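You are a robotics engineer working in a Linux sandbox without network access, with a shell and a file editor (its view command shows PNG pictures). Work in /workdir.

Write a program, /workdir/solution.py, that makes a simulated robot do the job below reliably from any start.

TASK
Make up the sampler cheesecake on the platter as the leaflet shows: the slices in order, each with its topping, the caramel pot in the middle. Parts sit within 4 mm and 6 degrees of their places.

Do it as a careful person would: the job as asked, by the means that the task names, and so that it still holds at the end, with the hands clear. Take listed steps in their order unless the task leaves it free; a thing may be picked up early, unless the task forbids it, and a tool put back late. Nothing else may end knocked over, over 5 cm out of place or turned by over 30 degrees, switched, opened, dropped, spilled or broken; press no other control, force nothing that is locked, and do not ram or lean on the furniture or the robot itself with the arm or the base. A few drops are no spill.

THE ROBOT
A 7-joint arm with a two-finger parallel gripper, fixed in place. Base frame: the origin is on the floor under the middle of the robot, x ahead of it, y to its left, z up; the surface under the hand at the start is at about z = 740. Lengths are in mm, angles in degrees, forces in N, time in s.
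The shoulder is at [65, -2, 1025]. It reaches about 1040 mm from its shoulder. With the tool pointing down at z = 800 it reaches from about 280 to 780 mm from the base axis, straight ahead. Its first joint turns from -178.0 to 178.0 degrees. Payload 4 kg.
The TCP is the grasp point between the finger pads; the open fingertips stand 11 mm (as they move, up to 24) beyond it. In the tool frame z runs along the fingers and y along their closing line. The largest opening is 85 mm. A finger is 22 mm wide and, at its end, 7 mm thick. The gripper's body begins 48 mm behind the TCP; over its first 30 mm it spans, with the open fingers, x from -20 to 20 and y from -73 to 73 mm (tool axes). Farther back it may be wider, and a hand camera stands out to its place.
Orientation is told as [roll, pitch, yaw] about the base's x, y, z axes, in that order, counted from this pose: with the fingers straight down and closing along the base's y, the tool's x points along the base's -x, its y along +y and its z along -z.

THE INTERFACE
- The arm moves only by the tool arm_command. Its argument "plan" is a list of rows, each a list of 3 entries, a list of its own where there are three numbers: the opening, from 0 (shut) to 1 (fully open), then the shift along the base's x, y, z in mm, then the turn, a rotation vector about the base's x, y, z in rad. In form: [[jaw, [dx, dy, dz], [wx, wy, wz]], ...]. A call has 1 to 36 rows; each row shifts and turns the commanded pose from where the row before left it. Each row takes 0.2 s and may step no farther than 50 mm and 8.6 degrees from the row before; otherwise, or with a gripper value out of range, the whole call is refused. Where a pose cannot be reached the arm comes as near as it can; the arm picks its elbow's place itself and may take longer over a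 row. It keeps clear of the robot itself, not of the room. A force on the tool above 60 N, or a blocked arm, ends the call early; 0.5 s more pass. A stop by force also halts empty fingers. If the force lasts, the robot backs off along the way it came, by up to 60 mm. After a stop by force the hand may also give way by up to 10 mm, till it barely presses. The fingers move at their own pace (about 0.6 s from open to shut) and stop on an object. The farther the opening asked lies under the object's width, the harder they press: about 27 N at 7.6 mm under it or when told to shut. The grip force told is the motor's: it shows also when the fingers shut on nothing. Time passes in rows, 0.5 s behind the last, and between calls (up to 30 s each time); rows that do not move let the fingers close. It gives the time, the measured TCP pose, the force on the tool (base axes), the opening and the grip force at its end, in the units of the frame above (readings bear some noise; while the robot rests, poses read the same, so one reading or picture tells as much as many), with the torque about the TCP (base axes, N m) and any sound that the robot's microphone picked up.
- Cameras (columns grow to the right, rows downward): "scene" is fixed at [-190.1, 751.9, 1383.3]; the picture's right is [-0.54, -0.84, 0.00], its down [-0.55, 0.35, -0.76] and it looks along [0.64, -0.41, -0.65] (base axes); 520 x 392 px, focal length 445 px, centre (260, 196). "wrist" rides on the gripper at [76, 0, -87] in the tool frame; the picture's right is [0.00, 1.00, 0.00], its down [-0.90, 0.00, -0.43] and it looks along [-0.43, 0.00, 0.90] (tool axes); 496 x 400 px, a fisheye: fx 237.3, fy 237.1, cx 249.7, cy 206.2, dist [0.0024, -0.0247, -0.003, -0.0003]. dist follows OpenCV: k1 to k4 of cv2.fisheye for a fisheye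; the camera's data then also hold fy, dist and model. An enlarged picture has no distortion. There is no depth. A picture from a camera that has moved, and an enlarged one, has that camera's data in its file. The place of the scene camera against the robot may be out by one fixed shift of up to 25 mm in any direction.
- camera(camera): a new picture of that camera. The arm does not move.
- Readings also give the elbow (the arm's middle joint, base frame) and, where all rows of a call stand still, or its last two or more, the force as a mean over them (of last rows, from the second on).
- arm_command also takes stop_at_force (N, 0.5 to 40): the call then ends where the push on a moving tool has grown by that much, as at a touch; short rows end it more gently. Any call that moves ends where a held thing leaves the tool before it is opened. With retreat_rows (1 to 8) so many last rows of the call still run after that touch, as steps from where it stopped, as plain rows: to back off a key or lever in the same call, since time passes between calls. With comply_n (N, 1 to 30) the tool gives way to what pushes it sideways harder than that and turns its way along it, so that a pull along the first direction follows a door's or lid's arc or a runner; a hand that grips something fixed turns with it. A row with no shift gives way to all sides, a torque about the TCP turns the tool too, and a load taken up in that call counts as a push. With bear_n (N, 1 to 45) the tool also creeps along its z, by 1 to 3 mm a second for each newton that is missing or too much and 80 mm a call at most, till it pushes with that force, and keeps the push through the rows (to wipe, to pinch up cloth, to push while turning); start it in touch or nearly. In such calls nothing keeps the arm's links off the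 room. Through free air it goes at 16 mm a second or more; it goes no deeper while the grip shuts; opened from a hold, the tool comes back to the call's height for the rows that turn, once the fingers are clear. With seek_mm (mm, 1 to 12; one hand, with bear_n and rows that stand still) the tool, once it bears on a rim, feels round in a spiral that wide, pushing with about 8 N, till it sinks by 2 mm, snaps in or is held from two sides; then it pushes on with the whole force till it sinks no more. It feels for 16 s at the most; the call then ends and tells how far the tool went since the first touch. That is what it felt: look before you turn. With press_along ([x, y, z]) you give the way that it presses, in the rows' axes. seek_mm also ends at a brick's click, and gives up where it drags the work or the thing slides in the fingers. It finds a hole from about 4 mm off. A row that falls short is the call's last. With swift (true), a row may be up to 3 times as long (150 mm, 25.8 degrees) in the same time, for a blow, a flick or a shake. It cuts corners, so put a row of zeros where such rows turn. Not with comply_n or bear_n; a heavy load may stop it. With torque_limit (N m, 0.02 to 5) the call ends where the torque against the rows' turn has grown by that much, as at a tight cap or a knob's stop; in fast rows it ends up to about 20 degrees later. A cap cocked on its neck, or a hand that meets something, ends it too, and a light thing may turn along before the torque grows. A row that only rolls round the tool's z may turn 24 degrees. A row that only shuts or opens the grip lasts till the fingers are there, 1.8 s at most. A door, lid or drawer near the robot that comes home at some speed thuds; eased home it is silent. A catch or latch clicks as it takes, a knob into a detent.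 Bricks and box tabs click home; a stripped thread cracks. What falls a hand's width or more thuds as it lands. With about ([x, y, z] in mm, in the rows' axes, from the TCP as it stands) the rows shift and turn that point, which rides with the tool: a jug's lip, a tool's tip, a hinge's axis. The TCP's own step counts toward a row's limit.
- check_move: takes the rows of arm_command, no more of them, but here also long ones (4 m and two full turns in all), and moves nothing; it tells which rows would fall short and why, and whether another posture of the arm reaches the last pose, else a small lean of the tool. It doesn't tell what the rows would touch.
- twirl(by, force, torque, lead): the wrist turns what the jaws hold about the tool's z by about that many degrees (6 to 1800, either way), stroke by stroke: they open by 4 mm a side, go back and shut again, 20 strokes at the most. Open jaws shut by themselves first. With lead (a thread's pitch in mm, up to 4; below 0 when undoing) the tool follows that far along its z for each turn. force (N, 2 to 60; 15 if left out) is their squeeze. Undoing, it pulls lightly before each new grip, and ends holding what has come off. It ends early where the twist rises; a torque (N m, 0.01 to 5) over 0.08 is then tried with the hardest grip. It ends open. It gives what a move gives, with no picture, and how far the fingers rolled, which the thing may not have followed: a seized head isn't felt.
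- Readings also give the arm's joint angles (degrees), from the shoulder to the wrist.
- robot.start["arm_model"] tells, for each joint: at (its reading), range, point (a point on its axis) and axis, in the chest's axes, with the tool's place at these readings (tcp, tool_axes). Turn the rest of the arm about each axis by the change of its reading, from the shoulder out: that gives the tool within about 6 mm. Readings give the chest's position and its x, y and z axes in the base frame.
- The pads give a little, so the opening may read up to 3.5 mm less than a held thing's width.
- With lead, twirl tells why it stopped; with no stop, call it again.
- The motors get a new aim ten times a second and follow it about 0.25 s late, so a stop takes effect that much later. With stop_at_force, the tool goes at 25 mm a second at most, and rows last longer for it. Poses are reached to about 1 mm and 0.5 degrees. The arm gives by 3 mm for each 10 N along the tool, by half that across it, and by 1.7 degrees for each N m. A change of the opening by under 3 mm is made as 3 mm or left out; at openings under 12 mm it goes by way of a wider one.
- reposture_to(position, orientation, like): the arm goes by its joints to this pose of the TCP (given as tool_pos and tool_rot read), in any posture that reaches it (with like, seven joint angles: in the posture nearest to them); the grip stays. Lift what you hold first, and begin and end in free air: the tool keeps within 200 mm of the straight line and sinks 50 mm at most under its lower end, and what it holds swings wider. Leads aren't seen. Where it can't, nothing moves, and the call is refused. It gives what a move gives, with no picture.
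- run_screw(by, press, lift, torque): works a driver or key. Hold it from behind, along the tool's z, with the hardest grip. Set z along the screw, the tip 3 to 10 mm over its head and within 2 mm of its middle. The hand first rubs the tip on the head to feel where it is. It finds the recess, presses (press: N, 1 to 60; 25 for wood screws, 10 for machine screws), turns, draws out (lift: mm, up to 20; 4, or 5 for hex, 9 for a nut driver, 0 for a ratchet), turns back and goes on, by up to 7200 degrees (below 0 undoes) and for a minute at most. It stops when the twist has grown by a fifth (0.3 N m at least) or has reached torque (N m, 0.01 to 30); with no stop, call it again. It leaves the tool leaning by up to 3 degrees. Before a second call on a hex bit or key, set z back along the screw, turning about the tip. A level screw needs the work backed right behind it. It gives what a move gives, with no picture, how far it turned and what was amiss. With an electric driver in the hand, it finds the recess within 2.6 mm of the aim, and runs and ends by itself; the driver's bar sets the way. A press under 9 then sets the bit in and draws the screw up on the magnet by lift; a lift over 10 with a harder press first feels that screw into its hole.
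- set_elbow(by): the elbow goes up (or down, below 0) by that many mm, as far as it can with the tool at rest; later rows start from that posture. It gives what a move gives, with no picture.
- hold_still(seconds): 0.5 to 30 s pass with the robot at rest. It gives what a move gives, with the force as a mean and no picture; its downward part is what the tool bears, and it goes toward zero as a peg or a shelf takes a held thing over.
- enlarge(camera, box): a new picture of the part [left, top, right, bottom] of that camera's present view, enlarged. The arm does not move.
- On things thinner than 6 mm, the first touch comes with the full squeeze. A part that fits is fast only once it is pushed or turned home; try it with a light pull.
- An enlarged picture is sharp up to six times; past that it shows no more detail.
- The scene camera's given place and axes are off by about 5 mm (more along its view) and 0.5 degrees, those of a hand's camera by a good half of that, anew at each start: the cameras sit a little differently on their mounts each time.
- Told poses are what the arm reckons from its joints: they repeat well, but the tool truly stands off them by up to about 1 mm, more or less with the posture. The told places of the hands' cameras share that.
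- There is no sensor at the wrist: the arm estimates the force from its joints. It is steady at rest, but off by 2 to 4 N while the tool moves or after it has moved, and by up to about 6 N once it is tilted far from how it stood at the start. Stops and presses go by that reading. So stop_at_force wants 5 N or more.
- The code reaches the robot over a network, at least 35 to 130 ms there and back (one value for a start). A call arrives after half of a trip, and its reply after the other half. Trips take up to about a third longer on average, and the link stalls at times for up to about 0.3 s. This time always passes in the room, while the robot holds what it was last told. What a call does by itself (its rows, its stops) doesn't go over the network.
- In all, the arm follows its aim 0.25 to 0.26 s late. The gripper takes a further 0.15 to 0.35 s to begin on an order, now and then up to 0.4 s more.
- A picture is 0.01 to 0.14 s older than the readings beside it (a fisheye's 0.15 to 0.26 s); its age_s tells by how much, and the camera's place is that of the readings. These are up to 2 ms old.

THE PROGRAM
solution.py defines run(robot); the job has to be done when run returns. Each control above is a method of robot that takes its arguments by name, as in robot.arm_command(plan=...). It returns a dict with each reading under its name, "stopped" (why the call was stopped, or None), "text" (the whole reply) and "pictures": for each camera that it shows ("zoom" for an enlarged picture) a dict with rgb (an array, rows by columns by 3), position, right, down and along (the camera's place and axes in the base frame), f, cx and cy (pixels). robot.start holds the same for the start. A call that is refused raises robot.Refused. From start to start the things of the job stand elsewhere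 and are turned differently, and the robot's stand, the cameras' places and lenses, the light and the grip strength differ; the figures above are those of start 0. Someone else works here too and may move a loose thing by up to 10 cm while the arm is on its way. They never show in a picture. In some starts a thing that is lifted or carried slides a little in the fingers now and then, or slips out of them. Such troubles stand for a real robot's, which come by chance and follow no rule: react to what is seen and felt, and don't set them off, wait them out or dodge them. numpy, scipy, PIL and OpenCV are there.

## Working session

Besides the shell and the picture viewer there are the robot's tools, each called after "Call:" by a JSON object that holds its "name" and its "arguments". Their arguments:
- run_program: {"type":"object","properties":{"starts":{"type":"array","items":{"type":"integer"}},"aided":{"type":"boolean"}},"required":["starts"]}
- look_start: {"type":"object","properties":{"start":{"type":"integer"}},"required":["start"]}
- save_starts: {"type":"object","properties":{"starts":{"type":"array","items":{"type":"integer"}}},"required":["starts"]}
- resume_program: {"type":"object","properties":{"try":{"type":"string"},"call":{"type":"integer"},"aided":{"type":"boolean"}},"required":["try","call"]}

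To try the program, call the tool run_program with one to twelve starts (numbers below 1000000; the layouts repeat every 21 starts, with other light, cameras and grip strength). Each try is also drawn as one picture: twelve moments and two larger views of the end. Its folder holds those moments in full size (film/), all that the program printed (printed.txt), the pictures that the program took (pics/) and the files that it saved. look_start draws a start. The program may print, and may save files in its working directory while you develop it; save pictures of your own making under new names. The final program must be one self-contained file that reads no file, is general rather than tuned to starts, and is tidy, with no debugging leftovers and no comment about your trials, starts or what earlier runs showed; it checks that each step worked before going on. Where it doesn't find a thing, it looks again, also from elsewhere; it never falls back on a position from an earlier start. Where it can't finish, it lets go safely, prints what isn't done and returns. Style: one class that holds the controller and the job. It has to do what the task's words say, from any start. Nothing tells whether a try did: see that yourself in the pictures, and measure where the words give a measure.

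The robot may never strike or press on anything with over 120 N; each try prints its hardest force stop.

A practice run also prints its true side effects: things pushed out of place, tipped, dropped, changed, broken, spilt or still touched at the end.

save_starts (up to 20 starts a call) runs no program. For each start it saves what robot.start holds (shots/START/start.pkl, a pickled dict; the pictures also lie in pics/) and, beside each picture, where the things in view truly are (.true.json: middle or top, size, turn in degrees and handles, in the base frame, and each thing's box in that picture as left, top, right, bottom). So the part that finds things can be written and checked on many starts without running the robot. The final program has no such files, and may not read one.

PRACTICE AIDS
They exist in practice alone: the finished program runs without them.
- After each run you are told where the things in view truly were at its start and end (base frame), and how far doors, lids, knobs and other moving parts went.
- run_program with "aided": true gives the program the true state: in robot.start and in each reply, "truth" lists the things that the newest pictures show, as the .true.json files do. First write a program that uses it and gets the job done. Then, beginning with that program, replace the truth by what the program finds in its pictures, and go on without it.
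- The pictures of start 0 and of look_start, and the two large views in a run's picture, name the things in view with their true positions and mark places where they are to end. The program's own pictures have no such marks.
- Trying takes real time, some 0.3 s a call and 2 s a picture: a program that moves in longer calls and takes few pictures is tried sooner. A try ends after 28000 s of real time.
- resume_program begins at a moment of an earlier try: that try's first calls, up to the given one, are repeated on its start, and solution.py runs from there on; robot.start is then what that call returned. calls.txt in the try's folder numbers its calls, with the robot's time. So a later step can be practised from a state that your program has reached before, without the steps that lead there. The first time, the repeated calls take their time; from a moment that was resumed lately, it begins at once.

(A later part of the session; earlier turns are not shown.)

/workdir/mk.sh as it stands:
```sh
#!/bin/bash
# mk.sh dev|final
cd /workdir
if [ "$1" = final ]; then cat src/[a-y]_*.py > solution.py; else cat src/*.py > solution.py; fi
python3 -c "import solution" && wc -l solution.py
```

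```bash
cd /workdir && cat src/c_map.py
```

```text
# ---------------------------------------------------------------- finding things

CELL = 2.0
OVERVIEW, SURVEY = (110, 50, 390, 330), (100, 30, 400, 330)  # parts of the hand camera's picture
SURVEY_SHIFTS = (0, 60, -60, 30, -30)    # sideways, so that each new look at the table is from elsewhere
CALIBRATION_VIEWS = (                   # the hand's twist and lean, and the ray from its camera to the platter
    (180, 20, (0, 0, 330)), (180, 0, (-130, -40, 230)), (180, 0, (130, -40, 230)), (90, 0, (0, 0, 240)),
    (30, 0, (0, 0, 240)), (180, 0, (0, 0, 240)), (180, 12, (130, -70, 230)), (180, 12, (-130, -70, 230)),
    (270, 0, (0, 0, 240)), (330, 0, (0, 0, 240)))
WOOD_TO_WHITE = np.array([-0.44, -0.675, -0.985])
LEAFLET_SLANT = 0.3                     # the least that the leaflet's stand leans back for each mm of height


def colour_masks(log):
    """Which pixels look like what. Mostly tints count, so that shadows and exposure matter little."""
    red, blue = log[..., 0] - log[..., 1], log[..., 2] - log[..., 1]
    hue, depth = np.degrees(np.arctan2(blue, red)), np.hypot(red, blue)
    masks = {"wood": (abs(red - 0.24) < 0.11) & (abs(blue + 0.32) < 0.14) & (abs(red + blue + 0.07) < 0.085),
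             "board": (abs(red + 0.09) < 0.075) & (abs(blue - 0.05) < 0.085),
             "white": (abs(red - 0.04) < 0.075) & (abs(blue + 0.065) < 0.1),
             "cream": (abs(red - 0.08) < 0.075) & (abs(blue + 0.155) < 0.095),
             "strawberry": (hue < 18) & ((hue > -19) & (depth > 0.28) | (hue > -40) & (depth > 0.85)),
             "lemon": (abs(hue + 80) < 12) & (depth > 0.35),
             "chocolate": (abs(hue + 33) < 14) & (abs(depth - 0.5) < 0.3) & (log[..., 1] < -1),
             "blackberry": (abs(hue - 48) < 26) & (depth > 0.2),
             "caramel": (abs(hue + 61) < 7) & (depth > 0.85) | (red < -0.22) & (blue > 0.12)}
    return {name: mask.astype(np.uint8) for name, mask in masks.items()}


def colour_name(thing):
    return "cream" if thing.kind == "meringue" else thing.flavour


def level_grid(centre, half, cell=CELL):
    x, y = np.meshgrid(*(np.arange(c - half, c + half, cell) for c in centre[:2]))
    return np.stack([x, y, np.zeros_like(x)], axis=-1)


def disc(size):
    return cv2.getStructuringElement(cv2.MORPH_ELLIPSE, (2 * int(size / CELL) + 1,) * 2)


def disc_mean(image, size):
    return cv2.filter2D(image.astype(np.float32), -1, disc(size) / np.float32(disc(size).sum()))


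def peaks(score, least, apart):
    """Cells of the highest scores, best first, no two of them nearer than apart."""
    score = score.copy()
    while score.max() > least:
        row, column = np.unravel_index(score.argmax(), score.shape)
        yield row, column
        cv2.circle(score, (int(column), int(row)), int(apart / CELL), 0, -1)


def find_platter(view, around):
    """Where the view best shows a rim of the platter's size that is lighter than its surroundings all round."""
    grid = level_grid(around, 750, 4.0) + (TABLE_Z + RIM_HEIGHT) * UP
    light = sample(view, grid).min(axis=2)
    seen = sample(view, grid, view.clear).astype(bool)
    votes = np.zeros(light.shape)
    for spoke in circle(1, 0, 48):
        inner, outer = (np.round(-spoke[1::-1] * r / 4).astype(int) for r in (89, 104))
        contrast = np.roll(light, inner, (0, 1)) - np.roll(light, outer, (0, 1))
        votes += np.clip(contrast, -0.1, 0.25) * np.roll(seen, inner, (0, 1)) * np.roll(seen, outer, (0, 1))
    guess = make_thing("platter", None, grid[np.unravel_index(votes.argmax(), votes.shape)] - RIM_HEIGHT * UP)
    return fit(guess, [view], (6, 4, 3, 2), (0, 1))


def calibrate(views, platter):
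    """The platter's place and the camera's mount that best suit where the platter appears in views from all round."""
    rows, offsets = [], []
    for view in views:
        rough = find_platter(view, platter.pos)
        ray = unit(rough.pos - view.eye)
        guesses = [posed(rough, rough.pos + along * ray, rough.rot) for along in (-14, -7, 0, 7, 14)]
        seen = best_fit(guesses, [view], (6, 5, 4, 3, 2, 1.5, 1, 1), (0, 1, 2))
        weight = (2 * np.eye(3) - 1.4 * np.outer(ray, ray)) * (agreement(seen, [view]) > 0.5)
        rows.append(weight @ np.c_[np.eye(3)[:, :2], -view.axes.T, -np.cross(view.axes, seen.pos - view.eye).T])
        offsets.append(weight @ (seen.pos - platter.pos))
    rows, prior = np.vstack(rows), np.diag([0.01] * 2 + [1 / 3 ** 2] * 3 + [1 / 0.006 ** 2] * 3)
    change = np.linalg.solve(rows.T @ rows + prior, rows.T @ np.concatenate(offsets))
    return posed(platter, platter.pos + [*change[:2], 0], platter.rot), change[2:]


def rib_bearing(platter, views):
    """The bearing of one of the ribs of the empty platter: the darkest of the spokes, taken eight at a time."""
    angles = np.arange(0, 360, 0.5)
    spokes = circle(1, 0, len(angles))[:, None] * np.linspace(42, 76, 18)[:, None] + platter.pos + FLOOR_HEIGHT * UP
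    darkness = 0
    for view in views:
        light = sample(view, spokes).mean(axis=2)
        dip = ndimage.median_filter(light, (25, 1), mode="wrap") - light
        darkness = darkness + (np.clip(dip, 0, 0.3) * sample(view, spokes, view.clear)).mean(axis=1)
    darkness = ndimage.gaussian_filter1d(darkness.reshape(8, -1).sum(axis=0), 3, mode="wrap")
    return angles[darkness.argmax()]


def cake_spin(platter, slices, views):
    """By how much the slices on the platter stand turned about its centre: first by colour, then by their edges."""
    def spun(thing, spin):
        return posed(thing, platter.pos + turn(UP, spin) @ (thing.pos - platter.pos), turn(UP, spin) @ thing.rot)

    def share(thing):
        return vote(views, placed(thing, 0.9 * slice_plan() + SLICE_HEIGHT * UP)[None], thing.flavour).mean()

    spin = ndimage.gaussian_filter1d([sum(share(spun(t, s)) for t in slices) for s in range(-90, 90)], 2).argmax() - 90
    slices, rests = [spun(thing, spin) for thing in slices], []
    for thing in slices:
        others = [other for other in slices if other is not thing]
        found = fit(thing, [hidden_by(view, others, thing) for view in views], (3, 2, 1.5, 1), (0, 1, 5))
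        rests.append(wrap(bearing(found.pos - platter.pos) - bearing(thing.pos - platter.pos)))
    return spin + np.median(rests)


def vote(views, grid, name):
    """The share of the views that see this colour at each point of the grid. Glare lies straight under a camera."""
    seen, count = 1e-3, 0
    for view in views:
        weight = sample(view, grid, view.clear) * np.where(level_distance(grid, view.eye) < 70, 0.2, 1.0)
        seen, count = seen + weight, count + weight * sample(view, grid, view.colours[name])
    return count / seen


def patches(mask, least_area, gap=0.0):
    """The outlines of the large patches of a mask, the largest first; a gap up to this wide doesn't part a patch."""
    mask = cv2.morphologyEx(mask.astype(np.uint8), cv2.MORPH_OPEN, disc(5))
    mask = cv2.morphologyEx(mask, cv2.MORPH_CLOSE, disc(gap / 2))
    outlines = cv2.findContours(mask, cv2.RETR_EXTERNAL, cv2.CHAIN_APPROX_NONE)[0]
    return sorted((o for o in outlines if cv2.contourArea(o) * CELL ** 2 > least_area), key=cv2.contourArea)[::-1]


def filled(shape, outline):
    return cv2.fillPoly(np.zeros(shape, np.uint8), [np.round(outline).astype(np.int32)], 1) > 0


def longest_line(points, ways):
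    """Of the lines across any of these directions, the one with the most points on it: its direction and offset."""
    best = (0,)
    for way in ways:
        along = np.sort(points @ way)
        counts = np.searchsorted(along, along + 2 * CELL) - np.arange(len(along))
        if counts.max() > best[0]:
            best = counts.max(), way, along[counts.argmax()] + CELL
    return best[1:]


def map_table(views, platter):
    """The table as a grid: its heights, the room free of leaflet and cloth, what stands up from it, and the wall."""
    grid = level_grid(platter.pos, 700) + TABLE_Z * UP
    shape = grid.shape[:2]
    off_platter = level_distance(grid, platter.pos) > PLATTER_RADIUS + 8
    height, clutter = np.full(shape, TABLE_Z), [np.zeros((0, 3))]
    for outline in patches((vote(views, grid + BOARD_HEIGHT * UP, "board") > 0.4) & off_platter, 20000, 60):
        board = filled(shape, cv2.boxPoints(cv2.minAreaRect(outline)))
        height[board] += BOARD_HEIGHT
        clutter.append(grid[board & ~ndimage.binary_erosion(board)] + BOARD_HEIGHT * UP)

    wood = vote(views, grid, "wood") > 0.3
    outline = np.vstack(patches(wood | (height > TABLE_Z), 20000))[:, 0]
    border = grid[outline[:, 1], outline[:, 0]]
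    facing = bearing(platter.pos - SHOULDER)
    back, front = longest_line(border, [heading(facing + a) for a in np.arange(-50, 50, 0.25)])
    right = np.cross(back, UP)
    top = grid @ back > front
    for side in (-right, right):
        edge = longest_line(border[(border - platter.pos) @ side > 2 * PLATTER_RADIUS], [side])[1]
        top &= grid @ side < edge

    unseen = sum(sample(view, grid, view.clear) for view in views) == 0
    blocked = ~top | unseen | (level_distance(grid, SHOULDER) > 1000)
    for outline in patches((vote(views, grid, "white") > 0.5) & ~wood & top & off_platter, 6000):
        blocked |= filled(shape, cv2.convexHull(outline)) & ~wood
        foot = grid[outline[::5, 0, 1], outline[::5, 0, 0]]
        clutter += [foot + z * (UP + LEAFLET_SLANT * back) for z in range(0, 300, 15)]
    rooms = ndimage.label(~blocked)[0]
    free = rooms == np.bincount(rooms[~blocked]).argmax()
    return SimpleNamespace(grid=grid, height=height, room=CELL * ndimage.distance_transform_edt(free),
                           clutter=np.vstack(clutter), right=right, wall=edge)


def cells(table, points):
    at = np.clip(np.round((points - table.grid[0, 0])[..., :2] / CELL).astype(int), 0, len(table.grid) - 1)
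    return at[..., 1], at[..., 0]


def candidates(views, table, kinds, height, size):
    """Things of these kinds and flavours where the views see patches of their colours; the clearest first."""
    found = []
    for kind, flavour in kinds:
        share = vote(views, table.grid + height * UP, colour_name(make_thing(kind, flavour, UP)))
        score = (disc_mean(share, size) - disc_mean(share, 2.5 * size)) * (table.room > 5)
        for cell in peaks(score, 0.25 if kind in TOPPINGS.values() else 0.12, 2.2 * size):
            found.append((score[cell], make_thing(kind, flavour, [*table.grid[cell][:2], table.height[cell]])))
    return [thing for _, thing in sorted(found, key=lambda pair: -pair[0])]


def showing(thing, views):
    """The views that show most of a thing."""
    return [view for view in views if sample(view, placed(thing, mesh(thing.kind))[None], view.clear).mean() > 0.5]


def best_fit(guesses, views, reaches, free=range(6), score=agreement):
    return max((fit(guess, views, reaches, free) for guess in guesses), key=lambda thing: score(thing, views))


def turned(thing, rot):
    """The thing with another rotation, but the same middle."""
    other = posed(thing, thing.pos, rot)
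    return posed(thing, thing.pos + middle(thing) - middle(other), rot)


def find_level_pose(guess, views):
    """Fit a thing of which only the place is roughly known, taking it to stand upright."""
    if guess.kind == "slice":
        spun = [turned(guess, turn(UP, a)) for a in range(0, 360, 30)]
        return best_fit(spun, views, (10, 10, 8, 6, 4, 3, 2), (0, 1, 2, 5))
    reach = 4 if is_topping(guess) else 8
    shifted = [posed(guess, guess.pos + shift, np.eye(3)) for shift in np.vstack([np.zeros(3), circle(reach, 0, 6)])]
    return fit(best_fit(shifted, views, (reach, 0.8 * reach, 3, 2), (0, 1)), views, (3, 2, 1.5), (0, 1, 2))


def spins(thing):
    """A slice turned in steps about its cream ring, which looks the same from all sides."""
    for angle in range(0, 360, 20):
        rot = thing.rot @ turn(UP, angle)
        yield posed(thing, placed(thing, RING_SEAT) - rot @ RING_SEAT, rot)


def find_large_pose(guess, views):
    """Fit a slice or the pot: level or leaning on an edge first, then a slice that lies on another face."""
    level, reaches = find_level_pose(guess, views), (7, 6, 5, 4, 3, 2, 1.5)
    leans = [np.eye(3)] + [turn(heading(a), 17) for a in range(0, 360, 60)]
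    found = best_fit([turned(level, lean @ level.rot) for lean in leans], views, reaches)
    if guess.kind == "slice" and agreement(found, views) < 0.65:
        found = best_fit(spins(found), views, reaches[2:])
    if guess.kind == "slice" and agreement(found, views) < 0.55:
        faces = [swing(down, -UP) for down in (heading(112.5), heading(-112.5), heading(0), heading(180))]
        rests = [turn(UP, a) @ face for a in range(0, 360, 30) for face in faces + [turn(heading(0), 180)]]
        found = best_fit([found] + [turned(guess, rest) for rest in rests], views, (10, 8, *reaches))
    return found


def gap_to(levels, thing):
    """From a thing's lowest point up or down to the nearest of these heights."""
    return min(levels - lowest(thing), key=abs)


def find_topping_pose(guess, views, levels):
    """Fit a topping in whichever way it stands or lies on a surface at one of these heights."""
    def score(thing, _):
        afloat = np.clip(abs(gap_to(levels, thing)) - 1, 0, 5)
        return agreement(thing, views) - 0.02 * afloat + 0.02 * (tilt(thing) < 12)

    rough = fit(guess, views, (8, 6, 5, 4, 3), (0, 1, 2))
    poses = [turned(rough, turn(heading(a), lean)) for lean, count in ((0, 1), (52, 8), (100, 12), (145, 6), (180, 1))
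             for a in np.arange(count) * 360 / count]
    poses += [posed(thing, thing.pos + gap_to(levels - 2, thing) * UP + 2 * UP, thing.rot) for thing in poses]
    return best_fit(poses, views, (5, 4, 3, 2.5, 2, 1.5, 1.5), score=score)


def colour_share(thing, views):
    """How much of the thing shows its colour, in the view that shows it best."""
    points = mesh(thing.kind)
    inside = placed(thing, points.mean(axis=0) + 0.6 * (points - points.mean(axis=0)))[None]
    return max(sample(view, inside, view.colours[colour_name(thing)] & view.clear).mean() for view in views)


def ring_is_empty(base, views):
    """Whether a slice's top shows inside its cream ring, with nothing in front of the ring's far side."""
    seat, contrasts = placed(base, RING_SEAT), []
    for view in views:
        away = bearing(seat - view.eye)
        far = np.array([(RING_RADIUS - 1) * heading(away + a) for a in range(-20, 21, 4)]) + 2.5 * UP
        inside, behind = (vote([view], seat + points[None], base.flavour).mean() for points in (circle(4, -1, 12), far))
        contrasts.append(inside - behind)
    return np.mean(contrasts) > 0.35


def find_strays(wanted, centre, views):
    """Places on top of the cake where a topping like the wanted one may lie, the likeliest first."""
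    spots = level_grid(centre, RIM_RADIUS, 8.0).reshape(-1, 3) + (centre[2] + FLOOR_HEIGHT + RING_SEAT[2]) * UP
    guesses = [make_thing(wanted.kind, wanted.flavour, spot) for spot in spots]
    guesses = [g for g in guesses if level_distance(g.pos, centre) < RIM_RADIUS and colour_share(g, views) > 0.3]
    guesses = sorted((fit(g, views, (5, 4, 3, 2), (0, 1, 2)) for g in guesses), key=lambda g: -agreement(g, views))
    return [g for k, g in enumerate(guesses) if not any(overlap(g, other) for other in guesses[:k])]


def upright(thing):
    return turned(thing, swing(thing.rot[:, 2], UP) @ thing.rot)


def find_standing_pose(guess, views, levels):
    """Fit a slice or the pot closely. It is taken to stand level on a surface unless the views speak against that."""
    free = best_fit([guess, find_large_pose(guess, views)], views, (3, 2, 1.5, 1, 1))
    level = upright(free)
    level = fit(posed(level, level.pos + gap_to(levels, level) * UP, level.rot), views, (4, 3, 2, 1.5, 1, 1), (0, 1, 5))
    return level if agreement(level, views) > agreement(free, views) - 0.08 else free


def at_rest(thing, levels):
    """The thing as it must stand on a surface at one of these heights, if it is close to that."""
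    axis, lean = thing.rot[:, 2], tilt(thing)
    if lean < (30 if is_topping(thing) else 3):
        thing = upright(thing)
    elif thing.kind != "slice":
        thing = turned(thing, turn(UP, bearing(axis)) @ turn(heading(90), lean))
    gap = gap_to(levels, thing)
    return posed(thing, thing.pos + gap * UP, thing.rot) if abs(gap) < 3.5 else thing


def find_held_pose(held, view):
    """How a thing appears to sit between the pads, along which it may have slid or turned; all in the tool frame."""
    free, angles = ((2,), (0,)) if is_topping(held) else ((0, 2, 4), (0, -12, 12))
    guesses = [turned(posed(held, held.pos + slide * UP, held.rot), turn(heading(90), angle) @ held.rot)
               for slide, angle in product((0, 5, 10), angles)]
    slid = best_fit(guesses, [view], (4, 3, 2, 1.5, 1, 0.7, 0.7), free)
    same = fit(held, [view], (2, 1.5, 1, 0.7, 0.7), free)
    return slid if agreement(slid, [view]) > agreement(same, [view]) + 0.05 else same


def differ(a, b, distance, angle):
    """Whether two poses of a thing are farther apart than this; a round thing's spin doesn't count."""
    axes = (0, 2) if a.kind == "slice" else (2,)
    return np.linalg.norm(middle(a) - middle(b)) > distance \
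        or any(angle_between(a.rot[:, k], b.rot[:, k]) > angle for k in axes)
```

```bash
cd /workdir && cp -r src src_bak6 && ./mk.sh final && awk 'length>120' solution.py; grep -n "truth\|pickle\|open(" solution.py; grep -c "^class " solution.py; cp solution.py final_v2.py; python3 -m pyflakes solution.py 2>&1 | head
```

```text
1486 solution.py
1
python3.13: No module named pyflakes
```

Call:
{"name": "run_program", "arguments": {"starts": [500,501,502,503,504,505,506,507,508,509,510,511]}}

```text
start 500: the program ran to its end; ended at 1079 s after 570 calls; force stops 0; side effects: none; picture: runs/036_start500/film.png
truly, at the start (base frame, mm): ribbed platter middle [518.0, 309.0, 748.0], turned 125.0 degrees; strawberry cheesecake slice middle [481.0, 542.0, 771.0], turned 39.0 degrees; lemon cheesecake slice middle [236.0, 417.0, 771.0], turned 136.0 degrees; chocolate cheesecake slice middle [417.0, 606.0, 771.0], turned 136.0 degrees; blackberry cheesecake slice middle [424.0, 478.0, 771.0], turned 136.0 degrees; strawberry cheesecake slice middle [368.0, 551.0, 771.0], turned 131.0 degrees; lemon cheesecake slice middle [346.0, 663.0, 761.0], turned -7.0 degrees; chocolate cheesecake slice middle [305.0, 328.0, 771.0], turned -174.0 degrees; blackberry cheesecake slice middle [316.0, 457.0, 771.0], turned 130.0 degrees; strawberry middle [748.0, 119.0, 763.0], turned 6.0 degrees; meringue middle [798.0, 93.0, 753.0], turned 54.0 degrees; truffle middle [519.0, 28.0, 750.0], turned 4.0 degrees; blackberry middle [502.0, 129.0, 751.0], turned 23.0 degrees; strawberry middle [731.0, 28.0, 753.0], turned -149.0 degrees; meringue middle [703.0, -21.0, 753.0], turned 175.0 degrees; truffle middle [701.0, 258.0, 761.0], turned -154.0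 degrees
truly, at the end (base frame, mm): ribbed platter middle [518.0, 309.0, 748.0], turned 125.0 degrees; strawberry cheesecake slice middle [487.0, 353.0, 773.0], turned 125.0 degrees; lemon cheesecake slice middle [464.0, 318.0, 773.0], turned 171.0 degrees; chocolate cheesecake slice middle [563.0, 342.0, 773.0], turned 35.0 degrees; blackberry cheesecake slice middle [528.0, 363.0, 773.0], turned 80.0 degrees; strawberry cheesecake slice middle [550.0, 264.0, 773.0], turned -55.0 degrees; lemon cheesecake slice middle [573.0, 300.0, 773.0], turned -10.0 degrees; chocolate cheesecake slice middle [473.0, 277.0, 773.0], turned -144.0 degrees; blackberry cheesecake slice middle [509.0, 254.0, 773.0], turned -99.0 degrees; strawberry middle [484.0, 357.0, 801.0], turned 37.0 degrees; meringue middle [459.0, 319.0, 801.0], turned 146.0 degrees; truffle middle [470.0, 274.0, 799.0], turned 128.0 degrees; blackberry middle [508.0, 249.0, 799.0], turned 65.0 degrees; strawberry middle [552.0, 259.0, 801.0], turned -68.0 degrees; meringue middle [577.0, 300.0, 801.0], turned -128.0 degrees; truffle middle [567.0, 344.0, 799.0], turned -145.0 degrees
Looking again, as the blackberry slice isn't where it was.
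The cheesecake is made up.

start 501: the program ran to its end; ended at 1104 s after 577 calls; force stops 0; side effects: none; picture: runs/036_start501/film.png
truly, at the start (base frame, mm): ribbed platter middle [500.0, 303.0, 748.0], turned -51.0 degrees; strawberry cheesecake slice middle [318.0, 393.0, 771.0], turned 141.0 degrees; lemon cheesecake slice middle [232.0, 417.0, 771.0], turned 135.0 degrees; chocolate cheesecake slice middle [400.0, 609.0, 771.0], turned -147.0 degrees; blackberry cheesecake slice middle [438.0, 494.0, 771.0], turned 62.0 degrees; strawberry cheesecake slice middle [355.0, 541.0, 771.0], turned 135.0 degrees; lemon cheesecake slice middle [309.0, 641.0, 761.0], turned -25.0 degrees; chocolate cheesecake slice middle [260.0, 315.0, 767.0], turned -150.0 degrees; blackberry cheesecake slice middle [294.0, 479.0, 771.0], turned 135.0 degrees; strawberry middle [666.0, 117.0, 763.0], turned 113.0 degrees; meringue middle [730.0, 173.0, 763.0], turned 39.0 degrees; strawberry middle [744.0, 130.0, 763.0], turned 161.0 degrees; meringue middle [556.0, 45.0, 753.0], turned 35.0 degrees; truffle middle [814.0, 199.0, 761.0], turned -154.0 degrees; blackberry middle [698.0, 228.0, 761.0], turned -178.0 degrees; caramel pot middle [779.0, 49.0, 765.0], turned 19.0 degrees
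truly, at the end (base frame, mm): ribbed platter middle [500.0, 303.0, 748.0], turned -51.0 degrees; strawberry cheesecake slice middle [464.0, 345.0, 773.0], turned 130.0 degrees; lemon cheesecake slice middle [445.0, 307.0, 773.0], turned 175.0 degrees; chocolate cheesecake slice middle [458.0, 268.0, 773.0], turned -141.0 degrees; blackberry cheesecake slice middle [506.0, 357.0, 773.0], turned 85.0 degrees; strawberry cheesecake slice middle [535.0, 260.0, 773.0], turned -50.0 degrees; lemon cheesecake slice middle [554.0, 297.0, 773.0], turned -6.0 degrees; chocolate cheesecake slice middle [543.0, 339.0, 773.0], turned 39.0 degrees; blackberry cheesecake slice middle [495.0, 249.0, 773.0], turned -96.0 degrees; strawberry middle [461.0, 348.0, 801.0], turned 132.0 degrees; meringue middle [559.0, 296.0, 801.0], turned 46.0 degrees; truffle middle [455.0, 265.0, 799.0], turned -138.0 degrees; blackberry middle [495.0, 244.0, 799.0], turned -72.0 degrees; strawberry middle [538.0, 256.0, 801.0], turned 171.0 degrees; meringue middle [440.0, 308.0, 801.0], turned 30.0 degrees; truffle middle [547.0, 342.0, 799.0], turned -153.0 degrees
Looking again, as the chocolate slice isn't where it was.
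The cheesecake is made up.

start 502: the program ran to its end; ended at 1079 s after 552 calls; force stops 0; side effects: none; picture: runs/036_start502/film.png
truly, at the start (base frame, mm): ribbed platter middle [542.0, 308.0, 748.0], turned -44.0 degrees; strawberry cheesecake slice middle [451.0, 463.0, 771.0], turned -104.0 degrees; lemon cheesecake slice middle [208.0, 406.0, 771.0], turned -22.0 degrees; chocolate cheesecake slice middle [468.0, 600.0, 771.0], turned 169.0 degrees; blackberry cheesecake slice middle [309.0, 611.0, 761.0], turned -140.0 degrees; strawberry cheesecake slice middle [355.0, 541.0, 771.0], turned 135.0 degrees; lemon cheesecake slice middle [236.0, 533.0, 765.0], turned 15.0 degrees; chocolate cheesecake slice middle [323.0, 281.0, 767.0], turned 88.0 degrees; blackberry cheesecake slice middle [304.0, 451.0, 771.0], turned -42.0 degrees; strawberry middle [803.0, 167.0, 763.0], turned 118.0 degrees; meringue middle [745.0, 105.0, 763.0], turned 114.0 degrees; truffle middle [620.0, -19.0, 751.0], turned -88.0 degrees; blackberry middle [552.0, 48.0, 750.0], turned -42.0 degrees; strawberry middle [693.0, 246.0, 763.0], turned -163.0 degrees; meringue middle [571.0, 111.0, 763.0], turned 97.0 degrees; truffle middle [610.0, 131.0, 761.0], turned 71.0 degrees
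truly, at the end (base frame, mm): ribbed platter middle [542.0, 308.0, 748.0], turned -44.0 degrees; strawberry cheesecake slice middle [502.0, 346.0, 773.0], turned 136.0 degrees; lemon cheesecake slice middle [487.0, 307.0, 773.0], turned -179.0 degrees; chocolate cheesecake slice middle [580.0, 349.0, 773.0], turned 47.0 degrees; blackberry cheesecake slice middle [540.0, 363.0, 773.0], turned 91.0 degrees; strawberry cheesecake slice middle [581.0, 270.0, 773.0], turned -43.0 degrees; lemon cheesecake slice middle [597.0, 309.0, 773.0], turned 2.0 degrees; chocolate cheesecake slice middle [504.0, 269.0, 773.0], turned -133.0 degrees; blackberry cheesecake slice middle [543.0, 253.0, 773.0], turned -88.0 degrees; strawberry middle [499.0, 349.0, 801.0], turned 161.0 degrees; meringue middle [602.0, 310.0, 801.0], turned 129.0 degrees; truffle middle [501.0, 265.0, 799.0], turned -89.0 degrees; blackberry middle [544.0, 248.0, 799.0], turned 69.0 degrees; strawberry middle [584.0, 266.0, 801.0], turned -166.0 degrees; meringue middle [482.0, 306.0, 801.0], turned 128.0 degrees; truffle middle [584.0, 353.0, 799.0], turned 92.0 degrees
The cheesecake is made up.

start 503: the program ran to its end; ended at 1027 s after 540 calls; force stops 0; side effects: none; picture: runs/036_start503/film.png
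truly, at the start (base frame, mm): ribbed platter middle [499.0, 286.0, 748.0], turned -45.0 degrees; strawberry cheesecake slice middle [325.0, 377.0, 771.0], turned 135.0 degrees; lemon cheesecake slice middle [177.0, 362.0, 771.0], turned -128.0 degrees; chocolate cheesecake slice middle [375.0, 614.0, 771.0], turned 153.0 degrees; blackberry cheesecake slice middle [417.0, 404.0, 771.0], turned 122.0 degrees; strawberry cheesecake slice middle [328.0, 516.0, 771.0], turned -147.0 degrees; lemon cheesecake slice middle [472.0, 476.0, 771.0], turned -16.0 degrees; chocolate cheesecake slice middle [253.0, 321.0, 771.0], turned -175.0 degrees; blackberry cheesecake slice middle [258.0, 444.0, 771.0], turned 135.0 degrees; strawberry middle [753.0, 239.0, 763.0], turned -34.0 degrees; meringue middle [562.0, 115.0, 763.0], turned 76.0 degrees; truffle middle [546.0, 69.0, 761.0], turned -137.0 degrees; blackberry middle [596.0, -81.0, 750.0], turned -46.0 degrees; strawberry middle [757.0, 141.0, 763.0], turned -100.0 degrees; meringue middle [658.0, -33.0, 763.0], turned 169.0 degrees; truffle middle [693.0, 131.0, 761.0], turned 104.0 degrees
truly, at the end (base frame, mm): ribbed platter middle [499.0, 286.0, 748.0], turned -45.0 degrees; strawberry cheesecake slice middle [538.0, 248.0, 773.0], turned -45.0 degrees; lemon cheesecake slice middle [444.0, 286.0, 773.0], turned -180.0 degrees; chocolate cheesecake slice middle [537.0, 325.0, 773.0], turned 45.0 degrees; blackberry cheesecake slice middle [499.0, 341.0, 773.0], turned 90.0 degrees; strawberry cheesecake slice middle [459.0, 325.0, 773.0], turned 135.0 degrees; lemon cheesecake slice middle [554.0, 287.0, 773.0], turned 0.0 degrees; chocolate cheesecake slice middle [460.0, 247.0, 773.0], turned -135.0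 degrees; blackberry cheesecake slice middle [498.0, 231.0, 773.0], turned -90.0 degrees; strawberry middle [541.0, 243.0, 801.0], turned -22.0 degrees; meringue middle [558.0, 286.0, 801.0], turned 78.0 degrees; truffle middle [456.0, 245.0, 799.0], turned -100.0 degrees; blackberry middle [500.0, 346.0, 799.0], turned 59.0 degrees; strawberry middle [456.0, 328.0, 801.0], turned -84.0 degrees; meringue middle [439.0, 286.0, 801.0], turned -141.0 degrees; truffle middle [541.0, 329.0, 799.0], turned 140.0 degrees
The cheesecake is made up.

start 504: the program ran to its end; ended at 1059 s after 558 calls; force stops 0; side effects: none; picture: runs/036_start504/film.png
truly, at the start (base frame, mm): ribbed platter middle [464.0, 384.0, 748.0], turned -41.0 degrees; strawberry cheesecake slice middle [302.0, 449.0, 771.0], turned -116.0 degrees; lemon cheesecake slice middle [112.0, 502.0, 771.0], turned -170.0 degrees; chocolate cheesecake slice middle [324.0, 719.0, 771.0], turned 163.0 degrees; blackberry cheesecake slice middle [169.0, 613.0, 761.0], turned 102.0 degrees; strawberry cheesecake slice middle [285.0, 611.0, 771.0], turned 135.0 degrees; lemon cheesecake slice middle [413.0, 607.0, 771.0], turned 135.0 degrees; chocolate cheesecake slice middle [157.0, 414.0, 767.0], turned 125.0 degrees; blackberry cheesecake slice middle [214.0, 536.0, 771.0], turned -77.0 degrees; strawberry middle [666.0, 72.0, 753.0], turned -161.0 degrees; meringue middle [735.0, 299.0, 763.0], turned -54.0 degrees; truffle middle [428.0, 238.0, 750.0], turned -153.0 degrees; blackberry middle [540.0, 156.0, 761.0], turned 118.0 degrees; strawberry middle [716.0, 125.0, 753.0], turned -39.0 degrees; meringue middle [611.0, 45.0, 753.0], turned -42.0 degrees; truffle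 middle [598.0, 303.0, 761.0], turned -102.0 degrees
truly, at the end (base frame, mm): ribbed platter middle [464.0, 384.0, 748.0], turned -41.0 degrees; strawberry cheesecake slice middle [423.0, 419.0, 773.0], turned 140.0 degrees; lemon cheesecake slice middle [410.0, 379.0, 773.0], turned -175.0 degrees; chocolate cheesecake slice middle [499.0, 426.0, 773.0], turned 49.0 degrees; blackberry cheesecake slice middle [460.0, 439.0, 773.0], turned 95.0 degrees; strawberry cheesecake slice middle [506.0, 348.0, 773.0], turned -40.0 degrees; lemon cheesecake slice middle [518.0, 388.0, 773.0], turned 4.0 degrees; chocolate cheesecake slice middle [428.0, 342.0, 773.0], turned -131.0 degrees; blackberry cheesecake slice middle [468.0, 330.0, 773.0], turned -86.0 degrees; strawberry middle [419.0, 423.0, 801.0], turned -106.0 degrees; meringue middle [522.0, 388.0, 801.0], turned -28.0 degrees; truffle middle [427.0, 338.0, 799.0], turned 1.0 degrees; blackberry middle [461.0, 444.0, 799.0], turned 154.0 degrees; strawberry middle [509.0, 343.0, 801.0], turned -19.0 degrees; meringue middle [405.0, 379.0, 801.0], turned 46.0 degrees; truffle middle [502.0, 429.0, 799.0], turned -73.0 degrees
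The cheesecake is made up.

start 505: the program ran to its end; ended at 1094 s after 557 calls; force stops 0; side effects: none; picture: runs/036_start505/film.png
truly, at the start (base frame, mm): ribbed platter middle [509.0, 364.0, 748.0], turned -50.0 degrees; strawberry cheesecake slice middle [418.0, 509.0, 771.0], turned 9.0 degrees; lemon cheesecake slice middle [170.0, 461.0, 771.0], turned 16.0 degrees; chocolate cheesecake slice middle [374.0, 665.0, 771.0], turned -160.0 degrees; blackberry cheesecake slice middle [248.0, 635.0, 761.0], turned 13.0 degrees; strawberry cheesecake slice middle [352.0, 572.0, 771.0], turned -155.0 degrees; lemon cheesecake slice middle [457.0, 586.0, 771.0], turned 137.0 degrees; chocolate cheesecake slice middle [253.0, 372.0, 771.0], turned -88.0 degrees; blackberry cheesecake slice middle [269.0, 523.0, 771.0], turned 137.0 degrees; strawberry middle [774.0, 245.0, 763.0], turned -22.0 degrees; meringue middle [605.0, 199.0, 763.0], turned -118.0 degrees; truffle middle [549.0, 87.0, 761.0], turned 89.0 degrees; blackberry middle [567.0, -17.0, 750.0], turned 133.0 degrees; strawberry middle [749.0, 107.0, 753.0], turned -166.0 degrees; meringue middle [476.0, 169.0, 753.0], turned 81.0 degrees; truffle middle [699.0, 148.0, 761.0], turned -177.0 degrees
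truly, at the end (base frame, mm): ribbed platter middle [509.0, 364.0, 748.0], turned -50.0 degrees; strawberry cheesecake slice middle [544.0, 321.0, 773.0], turned -50.0 degrees; lemon cheesecake slice middle [455.0, 369.0, 773.0], turned 175.0 degrees; chocolate cheesecake slice middle [551.0, 400.0, 773.0], turned 40.0 degrees; blackberry cheesecake slice middle [515.0, 419.0, 773.0], turned 85.0 degrees; strawberry cheesecake slice middle [474.0, 406.0, 773.0], turned 130.0 degrees; lemon cheesecake slice middle [564.0, 358.0, 773.0], turned -5.0 degrees; chocolate cheesecake slice middle [467.0, 329.0, 773.0], turned -140.0 degrees; blackberry cheesecake slice middle [505.0, 309.0, 773.0], turned -95.0 degrees; strawberry middle [471.0, 409.0, 801.0], turned -8.0 degrees; meringue middle [569.0, 358.0, 801.0], turned -92.0 degrees; truffle middle [556.0, 403.0, 799.0], turned 110.0 degrees; blackberry middle [506.0, 305.0, 799.0], turned -86.0 degrees; strawberry middle [548.0, 318.0, 801.0], turned -98.0 degrees; meringue middle [450.0, 369.0, 801.0], turned 161.0 degrees; truffle middle [463.0, 326.0, 799.0], turned -160.0 degrees
The cheesecake is made up.

start 506: the program ran to its end; ended at 1052 s after 547 calls; force stops 0; side effects: none; picture: runs/036_start506/film.png
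truly, at the start (base frame, mm): ribbed platter middle [532.0, 313.0, 748.0], turned 43.0 degrees; strawberry cheesecake slice middle [325.0, 377.0, 771.0], turned 135.0 degrees; lemon cheesecake slice middle [180.0, 408.0, 771.0], turned 154.0 degrees; chocolate cheesecake slice middle [383.0, 615.0, 771.0], turned -36.0 degrees; blackberry cheesecake slice middle [387.0, 439.0, 771.0], turned 135.0 degrees; strawberry cheesecake slice middle [320.0, 505.0, 771.0], turned 135.0 degrees; lemon cheesecake slice middle [460.0, 513.0, 771.0], turned -127.0 degrees; chocolate cheesecake slice middle [255.0, 278.0, 771.0], turned 79.0 degrees; blackberry cheesecake slice middle [234.0, 473.0, 771.0], turned 129.0 degrees; strawberry middle [720.0, 253.0, 763.0], turned -39.0 degrees; meringue middle [706.0, 89.0, 763.0], turned -123.0 degrees; truffle middle [564.0, 47.0, 761.0], turned 34.0 degrees; blackberry middle [507.0, 60.0, 761.0], turned 159.0 degrees; strawberry middle [619.0, 125.0, 763.0], turned -96.0 degrees; meringue middle [668.0, -41.0, 753.0], turned 133.0 degrees; truffle middle [748.0, 150.0, 761.0], turned 43.0 degrees
truly, at the end (base frame, mm): ribbed platter middle [532.0, 313.0, 748.0], turned 43.0 degrees; strawberry cheesecake slice middle [570.0, 273.0, 773.0], turned -46.0 degrees; lemon cheesecake slice middle [587.0, 312.0, 773.0], turned -2.0 degrees; chocolate cheesecake slice middle [572.0, 351.0, 773.0], turned 43.0 degrees; blackberry cheesecake slice middle [534.0, 368.0, 773.0], turned 88.0 degrees; strawberry cheesecake slice middle [494.0, 353.0, 773.0], turned 134.0 degrees; lemon cheesecake slice middle [477.0, 314.0, 773.0], turned 178.0 degrees; chocolate cheesecake slice middle [492.0, 275.0, 773.0], turned -136.0 degrees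; blackberry cheesecake slice middle [530.0, 259.0, 773.0], turned -91.0 degrees; strawberry middle [491.0, 356.0, 801.0], turned -17.0 degrees; meringue middle [593.0, 311.0, 801.0], turned -98.0 degrees; truffle middle [575.0, 354.0, 799.0], turned 57.0 degrees; blackberry middle [535.0, 374.0, 799.0], turned -177.0 degrees; strawberry middle [574.0, 269.0, 801.0], turned -93.0 degrees; meringue middle [473.0, 314.0, 801.0], turned -144.0 degrees; truffle middle [489.0, 272.0, 799.0], turned 75.0 degrees
Looking again, as the caramel pot isn't where it was.
The cheesecake is made up.

start 507: the program ran to its end; ended at 1287 s after 656 calls; force stops 0; side effects: none; picture: runs/036_start507/film.png
truly, at the start (base frame, mm): ribbed platter middle [570.0, -105.0, 748.0], turned -91.0 degrees; strawberry cheesecake slice middle [512.0, 48.0, 771.0], turned -100.0 degrees; lemon cheesecake slice middle [403.0, 196.0, 771.0], turned -127.0 degrees; chocolate cheesecake slice middle [679.0, 175.0, 771.0], turned 87.0 degrees; blackberry cheesecake slice middle [687.0, 266.0, 761.0], turned -122.0 degrees; strawberry cheesecake slice middle [592.0, 179.0, 771.0], turned 87.0 degrees; lemon cheesecake slice middle [575.0, 257.0, 765.0], turned -168.0 degrees; chocolate cheesecake slice middle [379.0, 89.0, 771.0], turned 100.0 degrees; blackberry cheesecake slice middle [509.0, 144.0, 771.0], turned -56.0 degrees; strawberry middle [471.0, -448.0, 753.0], turned -66.0 degrees; meringue middle [479.0, -313.0, 763.0], turned 152.0 degrees; truffle middle [359.0, -372.0, 751.0], turned -10.0 degrees; blackberry middle [340.0, -307.0, 750.0], turned 78.0 degrees; strawberry middle [475.0, -357.0, 763.0], turned 4.0 degrees; meringue middle [392.0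, -256.0, 763.0], turned -10.0 degrees; truffle middle [624.0, -268.0, 761.0], turned -97.0 degrees
truly, at the end (base frame, mm): ribbed platter middle [570.0, -105.0, 748.0], turned -91.0 degrees; strawberry cheesecake slice middle [571.0, -51.0, 773.0], turned 89.0 degrees; lemon cheesecake slice middle [532.0, -66.0, 773.0], turned 134.0 degrees; chocolate cheesecake slice middle [625.0, -106.0, 773.0], turned 0.0 degrees; blackberry cheesecake slice middle [610.0, -65.0, 773.0], turned 44.0 degrees; strawberry cheesecake slice middle [570.0, -160.0, 773.0], turned -90.0 degrees; lemon cheesecake slice middle [608.0, -144.0, 773.0], turned -46.0 degrees; chocolate cheesecake slice middle [515.0, -105.0, 773.0], turned 180.0 degrees; blackberry cheesecake slice middle [531.0, -143.0, 773.0], turned -135.0 degrees; strawberry middle [570.0, -46.0, 801.0], turned 31.0 degrees; meringue middle [611.0, -147.0, 801.0], turned 160.0 degrees; truffle middle [630.0, -106.0, 799.0], turned 100.0 degrees; blackberry middle [528.0, -147.0, 799.0], turned 165.0 degrees; strawberry middle [570.0, -164.0, 801.0], turned 15.0 degrees; meringue middle [528.0, -62.0, 801.0], turned 14.0 degrees; truffle middle [511.0, -104.0, 799.0], turned -73.0 degrees
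The cheesecake is made up.

start 508: the program ran to its end; ended at 1007 s after 510 calls; force stops 0; side effects: none; picture: runs/036_start508/film.png
truly, at the start (base frame, mm): ribbed platter middle [387.0, 303.0, 748.0], turned -37.0 degrees; strawberry cheesecake slice middle [203.0, 664.0, 761.0], turned -10.0 degrees; lemon cheesecake slice middle [99.0, 441.0, 771.0], turned -34.0 degrees; chocolate cheesecake slice middle [311.0, 638.0, 771.0], turned 135.0 degrees; blackberry cheesecake slice middle [339.0, 493.0, 771.0], turned -77.0 degrees; strawberry cheesecake slice middle [249.0, 576.0, 771.0], turned 135.0 degrees; lemon cheesecake slice middle [122.0, 595.0, 761.0], turned 7.0 degrees; chocolate cheesecake slice middle [192.0, 386.0, 771.0], turned 135.0 degrees; blackberry cheesecake slice middle [201.0, 502.0, 771.0], turned 27.0 degrees; strawberry middle [669.0, 337.0, 763.0], turned -80.0 degrees; meringue middle [664.0, 258.0, 763.0], turned -96.0 degrees; truffle middle [561.0, -23.0, 751.0], turned 34.0 degrees; blackberry middle [456.0, 121.0, 761.0], turned 163.0 degrees; strawberry middle [689.0, 90.0, 753.0], turned 135.0 degrees; meringue middle [581.0, 7.0, 753.0], turned -140.0 degrees; truffle middle [618.0, 181.0, 761.0], turned -101.0 degrees
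truly, at the end (base frame, mm): ribbed platter middle [387.0, 303.0, 748.0], turned -37.0 degrees; strawberry cheesecake slice middle [345.0, 335.0, 773.0], turned 143.0 degrees; lemon cheesecake slice middle [333.0, 294.0, 773.0], turned -172.0 degrees; chocolate cheesecake slice middle [421.0, 347.0, 773.0], turned 53.0 degrees; blackberry cheesecake slice middle [396.0, 249.0, 773.0], turned -82.0 degrees; strawberry cheesecake slice middle [431.0, 270.0, 773.0], turned -37.0 degrees; lemon cheesecake slice middle [442.0, 310.0, 773.0], turned 8.0 degrees; chocolate cheesecake slice middle [355.0, 259.0, 773.0], turned -126.0 degrees; blackberry cheesecake slice middle [380.0, 357.0, 773.0], turned 98.0 degrees; strawberry middle [340.0, 338.0, 801.0], turned -18.0 degrees; meringue middle [448.0, 310.0, 801.0], turned -93.0 degrees; truffle middle [353.0, 256.0, 799.0], turned 52.0 degrees; blackberry middle [397.0, 244.0, 799.0], turned -165.0 degrees; strawberry middle [436.0, 267.0, 801.0], turned 173.0 degrees; meringue middle [329.0, 294.0, 801.0], turned -64.0 degrees; truffle middle [424.0, 351.0, 799.0], turned -73.0 degrees
The cheesecake is made up.

start 509: the program ran to its end; ended at 957 s after 511 calls; force stops 0; side effects: none; picture: runs/036_start509/film.png
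truly, at the start (base frame, mm): ribbed platter middle [619.0, 404.0, 748.0], turned 34.0 degrees; strawberry cheesecake slice middle [395.0, 448.0, 771.0], turned 135.0 degrees; lemon cheesecake slice middle [251.0, 461.0, 771.0], turned -10.0 degrees; chocolate cheesecake slice middle [467.0, 611.0, 771.0], turned 18.0 degrees; blackberry cheesecake slice middle [490.0, 507.0, 771.0], turned 146.0 degrees; strawberry cheesecake slice middle [391.0, 576.0, 771.0], turned 135.0 degrees; lemon cheesecake slice middle [351.0, 671.0, 761.0], turned 30.0 degrees; chocolate cheesecake slice middle [358.0, 344.0, 771.0], turned -138.0 degrees; blackberry cheesecake slice middle [329.0, 514.0, 771.0], turned 135.0 degrees; strawberry middle [793.0, 49.0, 753.0], turned 74.0 degrees; meringue middle [767.0, 208.0, 763.0], turned 31.0 degrees; truffle middle [575.0, 165.0, 761.0], turned 148.0 degrees; blackberry middle [735.0, 14.0, 751.0], turned -175.0 degrees; strawberry middle [853.0, 226.0, 763.0], turned -11.0 degrees; meringue middle [633.0, 69.0, 763.0], turned 31.0 degrees; truffle middle [769.0, 153.0, 761.0], turned -108.0 degrees
truly, at the end (base frame, mm): ribbed platter middle [619.0, 404.0, 748.0], turned 34.0 degrees; strawberry cheesecake slice middle [650.0, 358.0, 773.0], turned -56.0 degrees; lemon cheesecake slice middle [565.0, 414.0, 773.0], turned 169.0 degrees; chocolate cheesecake slice middle [665.0, 434.0, 773.0], turned 33.0 degrees; blackberry cheesecake slice middle [629.0, 456.0, 773.0], turned 79.0 degrees; strawberry cheesecake slice middle [587.0, 449.0, 773.0], turned 123.0 degrees; lemon cheesecake slice middle [673.0, 394.0, 773.0], turned -11.0 degrees; chocolate cheesecake slice middle [574.0, 374.0, 773.0], turned -146.0 degrees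; blackberry cheesecake slice middle [608.0, 350.0, 773.0], turned -101.0 degrees; strawberry middle [652.0, 354.0, 801.0], turned 114.0 degrees; meringue middle [677.0, 391.0, 801.0], turned 64.0 degrees; truffle middle [669.0, 436.0, 799.0], turned 179.0 degrees; blackberry middle [609.0, 346.0, 799.0], turned -125.0 degrees; strawberry middle [584.0, 453.0, 801.0], turned 46.0 degrees; meringue middle [561.0, 415.0, 801.0], turned 58.0 degrees; truffle middle [570.0, 372.0, 799.0], turned -75.0 degrees
The cheesecake is made up.

start 510: the program ran to its end; ended at 1130 s after 586 calls; force stops 0; side effects: none; picture: runs/036_start510/film.png
truly, at the start (base frame, mm): ribbed platter middle [566.0, 420.0, 748.0], turned 50.0 degrees; strawberry cheesecake slice middle [225.0, 621.0, 761.0], turned -76.0 degrees; lemon cheesecake slice middle [181.0, 505.0, 771.0], turned -6.0 degrees; chocolate cheesecake slice middle [435.0, 646.0, 771.0], turned -129.0 degrees; blackberry cheesecake slice middle [413.0, 523.0, 771.0], turned 133.0 degrees; strawberry cheesecake slice middle [349.0, 592.0, 771.0], turned 133.0 degrees; lemon cheesecake slice middle [477.0, 582.0, 771.0], turned 133.0 degrees; chocolate cheesecake slice middle [284.0, 388.0, 771.0], turned 72.0 degrees; blackberry cheesecake slice middle [294.0, 519.0, 771.0], turned 0.0 degrees; strawberry middle [684.0, 307.0, 763.0], turned 13.0 degrees; meringue middle [707.0, 134.0, 763.0], turned -102.0 degrees; truffle middle [711.0, 48.0, 751.0], turned 109.0 degrees; blackberry middle [529.0, 219.0, 750.0], turned -112.0 degrees; strawberry middle [788.0, 268.0, 763.0], turned -124.0 degrees; meringue middle [616.0, 104.0, 763.0], turned 18.0 degrees; truffle middle [773.0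, 348.0, 761.0], turned -44.0 degrees
truly, at the end (base frame, mm): ribbed platter middle [566.0, 420.0, 748.0], turned 50.0 degrees; strawberry cheesecake slice middle [524.0, 456.0, 773.0], turned 140.0 degrees; lemon cheesecake slice middle [621.0, 425.0, 773.0], turned 5.0 degrees; chocolate cheesecake slice middle [531.0, 378.0, 773.0], turned -130.0 degrees; blackberry cheesecake slice middle [562.0, 475.0, 773.0], turned 95.0 degrees; strawberry cheesecake slice middle [608.0, 384.0, 773.0], turned -40.0 degrees; lemon cheesecake slice middle [512.0, 416.0, 773.0], turned -175.0 degrees; chocolate cheesecake slice middle [602.0, 463.0, 773.0], turned 50.0 degrees; blackberry cheesecake slice middle [570.0, 365.0, 773.0], turned -85.0 degrees; strawberry middle [611.0, 380.0, 801.0], turned 12.0 degrees; meringue middle [626.0, 425.0, 801.0], turned -55.0 degrees; truffle middle [528.0, 374.0, 799.0], turned 133.0 degrees; blackberry middle [562.0, 480.0, 799.0], turned -45.0 degrees; strawberry middle [521.0, 459.0, 801.0], turned -75.0 degrees; meringue middle [507.0, 415.0, 801.0], turned 48.0 degrees; truffle middle [605.0, 466.0, 799.0], turned -19.0 degrees
The cheesecake is made up.

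start 511: the program ran to its end; ended at 1103 s after 579 calls; force stops 0; side effects: none; picture: runs/036_start511/film.png
truly, at the start (base frame, mm): ribbed platter middle [476.0, 335.0, 748.0], turned -139.0 degrees; strawberry cheesecake slice middle [460.0, 552.0, 771.0], turned 166.0 degrees; lemon cheesecake slice middle [198.0, 446.0, 771.0], turned 138.0 degrees; chocolate cheesecake slice middle [440.0, 646.0, 769.0], turned 127.0 degrees; blackberry cheesecake slice middle [340.0, 444.0, 771.0], turned -9.0 degrees; strawberry cheesecake slice middle [386.0, 703.0, 767.0], turned -69.0 degrees; lemon cheesecake slice middle [259.0, 640.0, 761.0], turned -33.0 degrees; chocolate cheesecake slice middle [244.0, 353.0, 771.0], turned 4.0 degrees; blackberry cheesecake slice middle [322.0, 576.0, 771.0], turned 170.0 degrees; strawberry middle [760.0, 313.0, 763.0], turned -73.0 degrees; meringue middle [602.0, 188.0, 763.0], turned 83.0 degrees; truffle middle [457.0, 193.0, 750.0], turned 52.0 degrees; blackberry middle [630.0, 40.0, 761.0], turned 169.0 degrees; strawberry middle [766.0, 237.0, 763.0], turned 93.0 degrees; meringue middle [619.0, -16.0, 753.0], turned -132.0 degrees; truffle middle [662.0, 112.0, 761.0], turned -68.0 degrees
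truly, at the end (base frame, mm): ribbed platter middle [476.0, 335.0, 748.0], turned -139.0 degrees; strawberry cheesecake slice middle [440.0, 376.0, 773.0], turned 132.0 degrees; lemon cheesecake slice middle [421.0, 338.0, 773.0], turned 177.0 degrees; chocolate cheesecake slice middle [517.0, 371.0, 773.0], turned 42.0 degrees; blackberry cheesecake slice middle [473.0, 279.0, 773.0], turned -93.0 degrees; strawberry cheesecake slice middle [513.0, 293.0, 773.0], turned -48.0 degrees; lemon cheesecake slice middle [532.0, 330.0, 773.0], turned -4.0 degrees; chocolate cheesecake slice middle [435.0, 298.0, 773.0], turned -139.0 degrees; blackberry cheesecake slice middle [479.0, 389.0, 773.0], turned 86.0 degrees; strawberry middle [437.0, 379.0, 801.0], turned -68.0 degrees; meringue middle [537.0, 330.0, 801.0], turned 94.0 degrees; truffle middle [432.0, 294.0, 799.0], turned -3.0 degrees; blackberry middle [480.0, 395.0, 799.0], turned -152.0 degrees; strawberry middle [517.0, 289.0, 801.0], turned 102.0 degrees; meringue middle [416.0, 337.0, 801.0], turned -145.0 degrees; truffle middle [521.0, 375.0, 799.0], turned -51.0 degrees
The cheesecake is made up.
```

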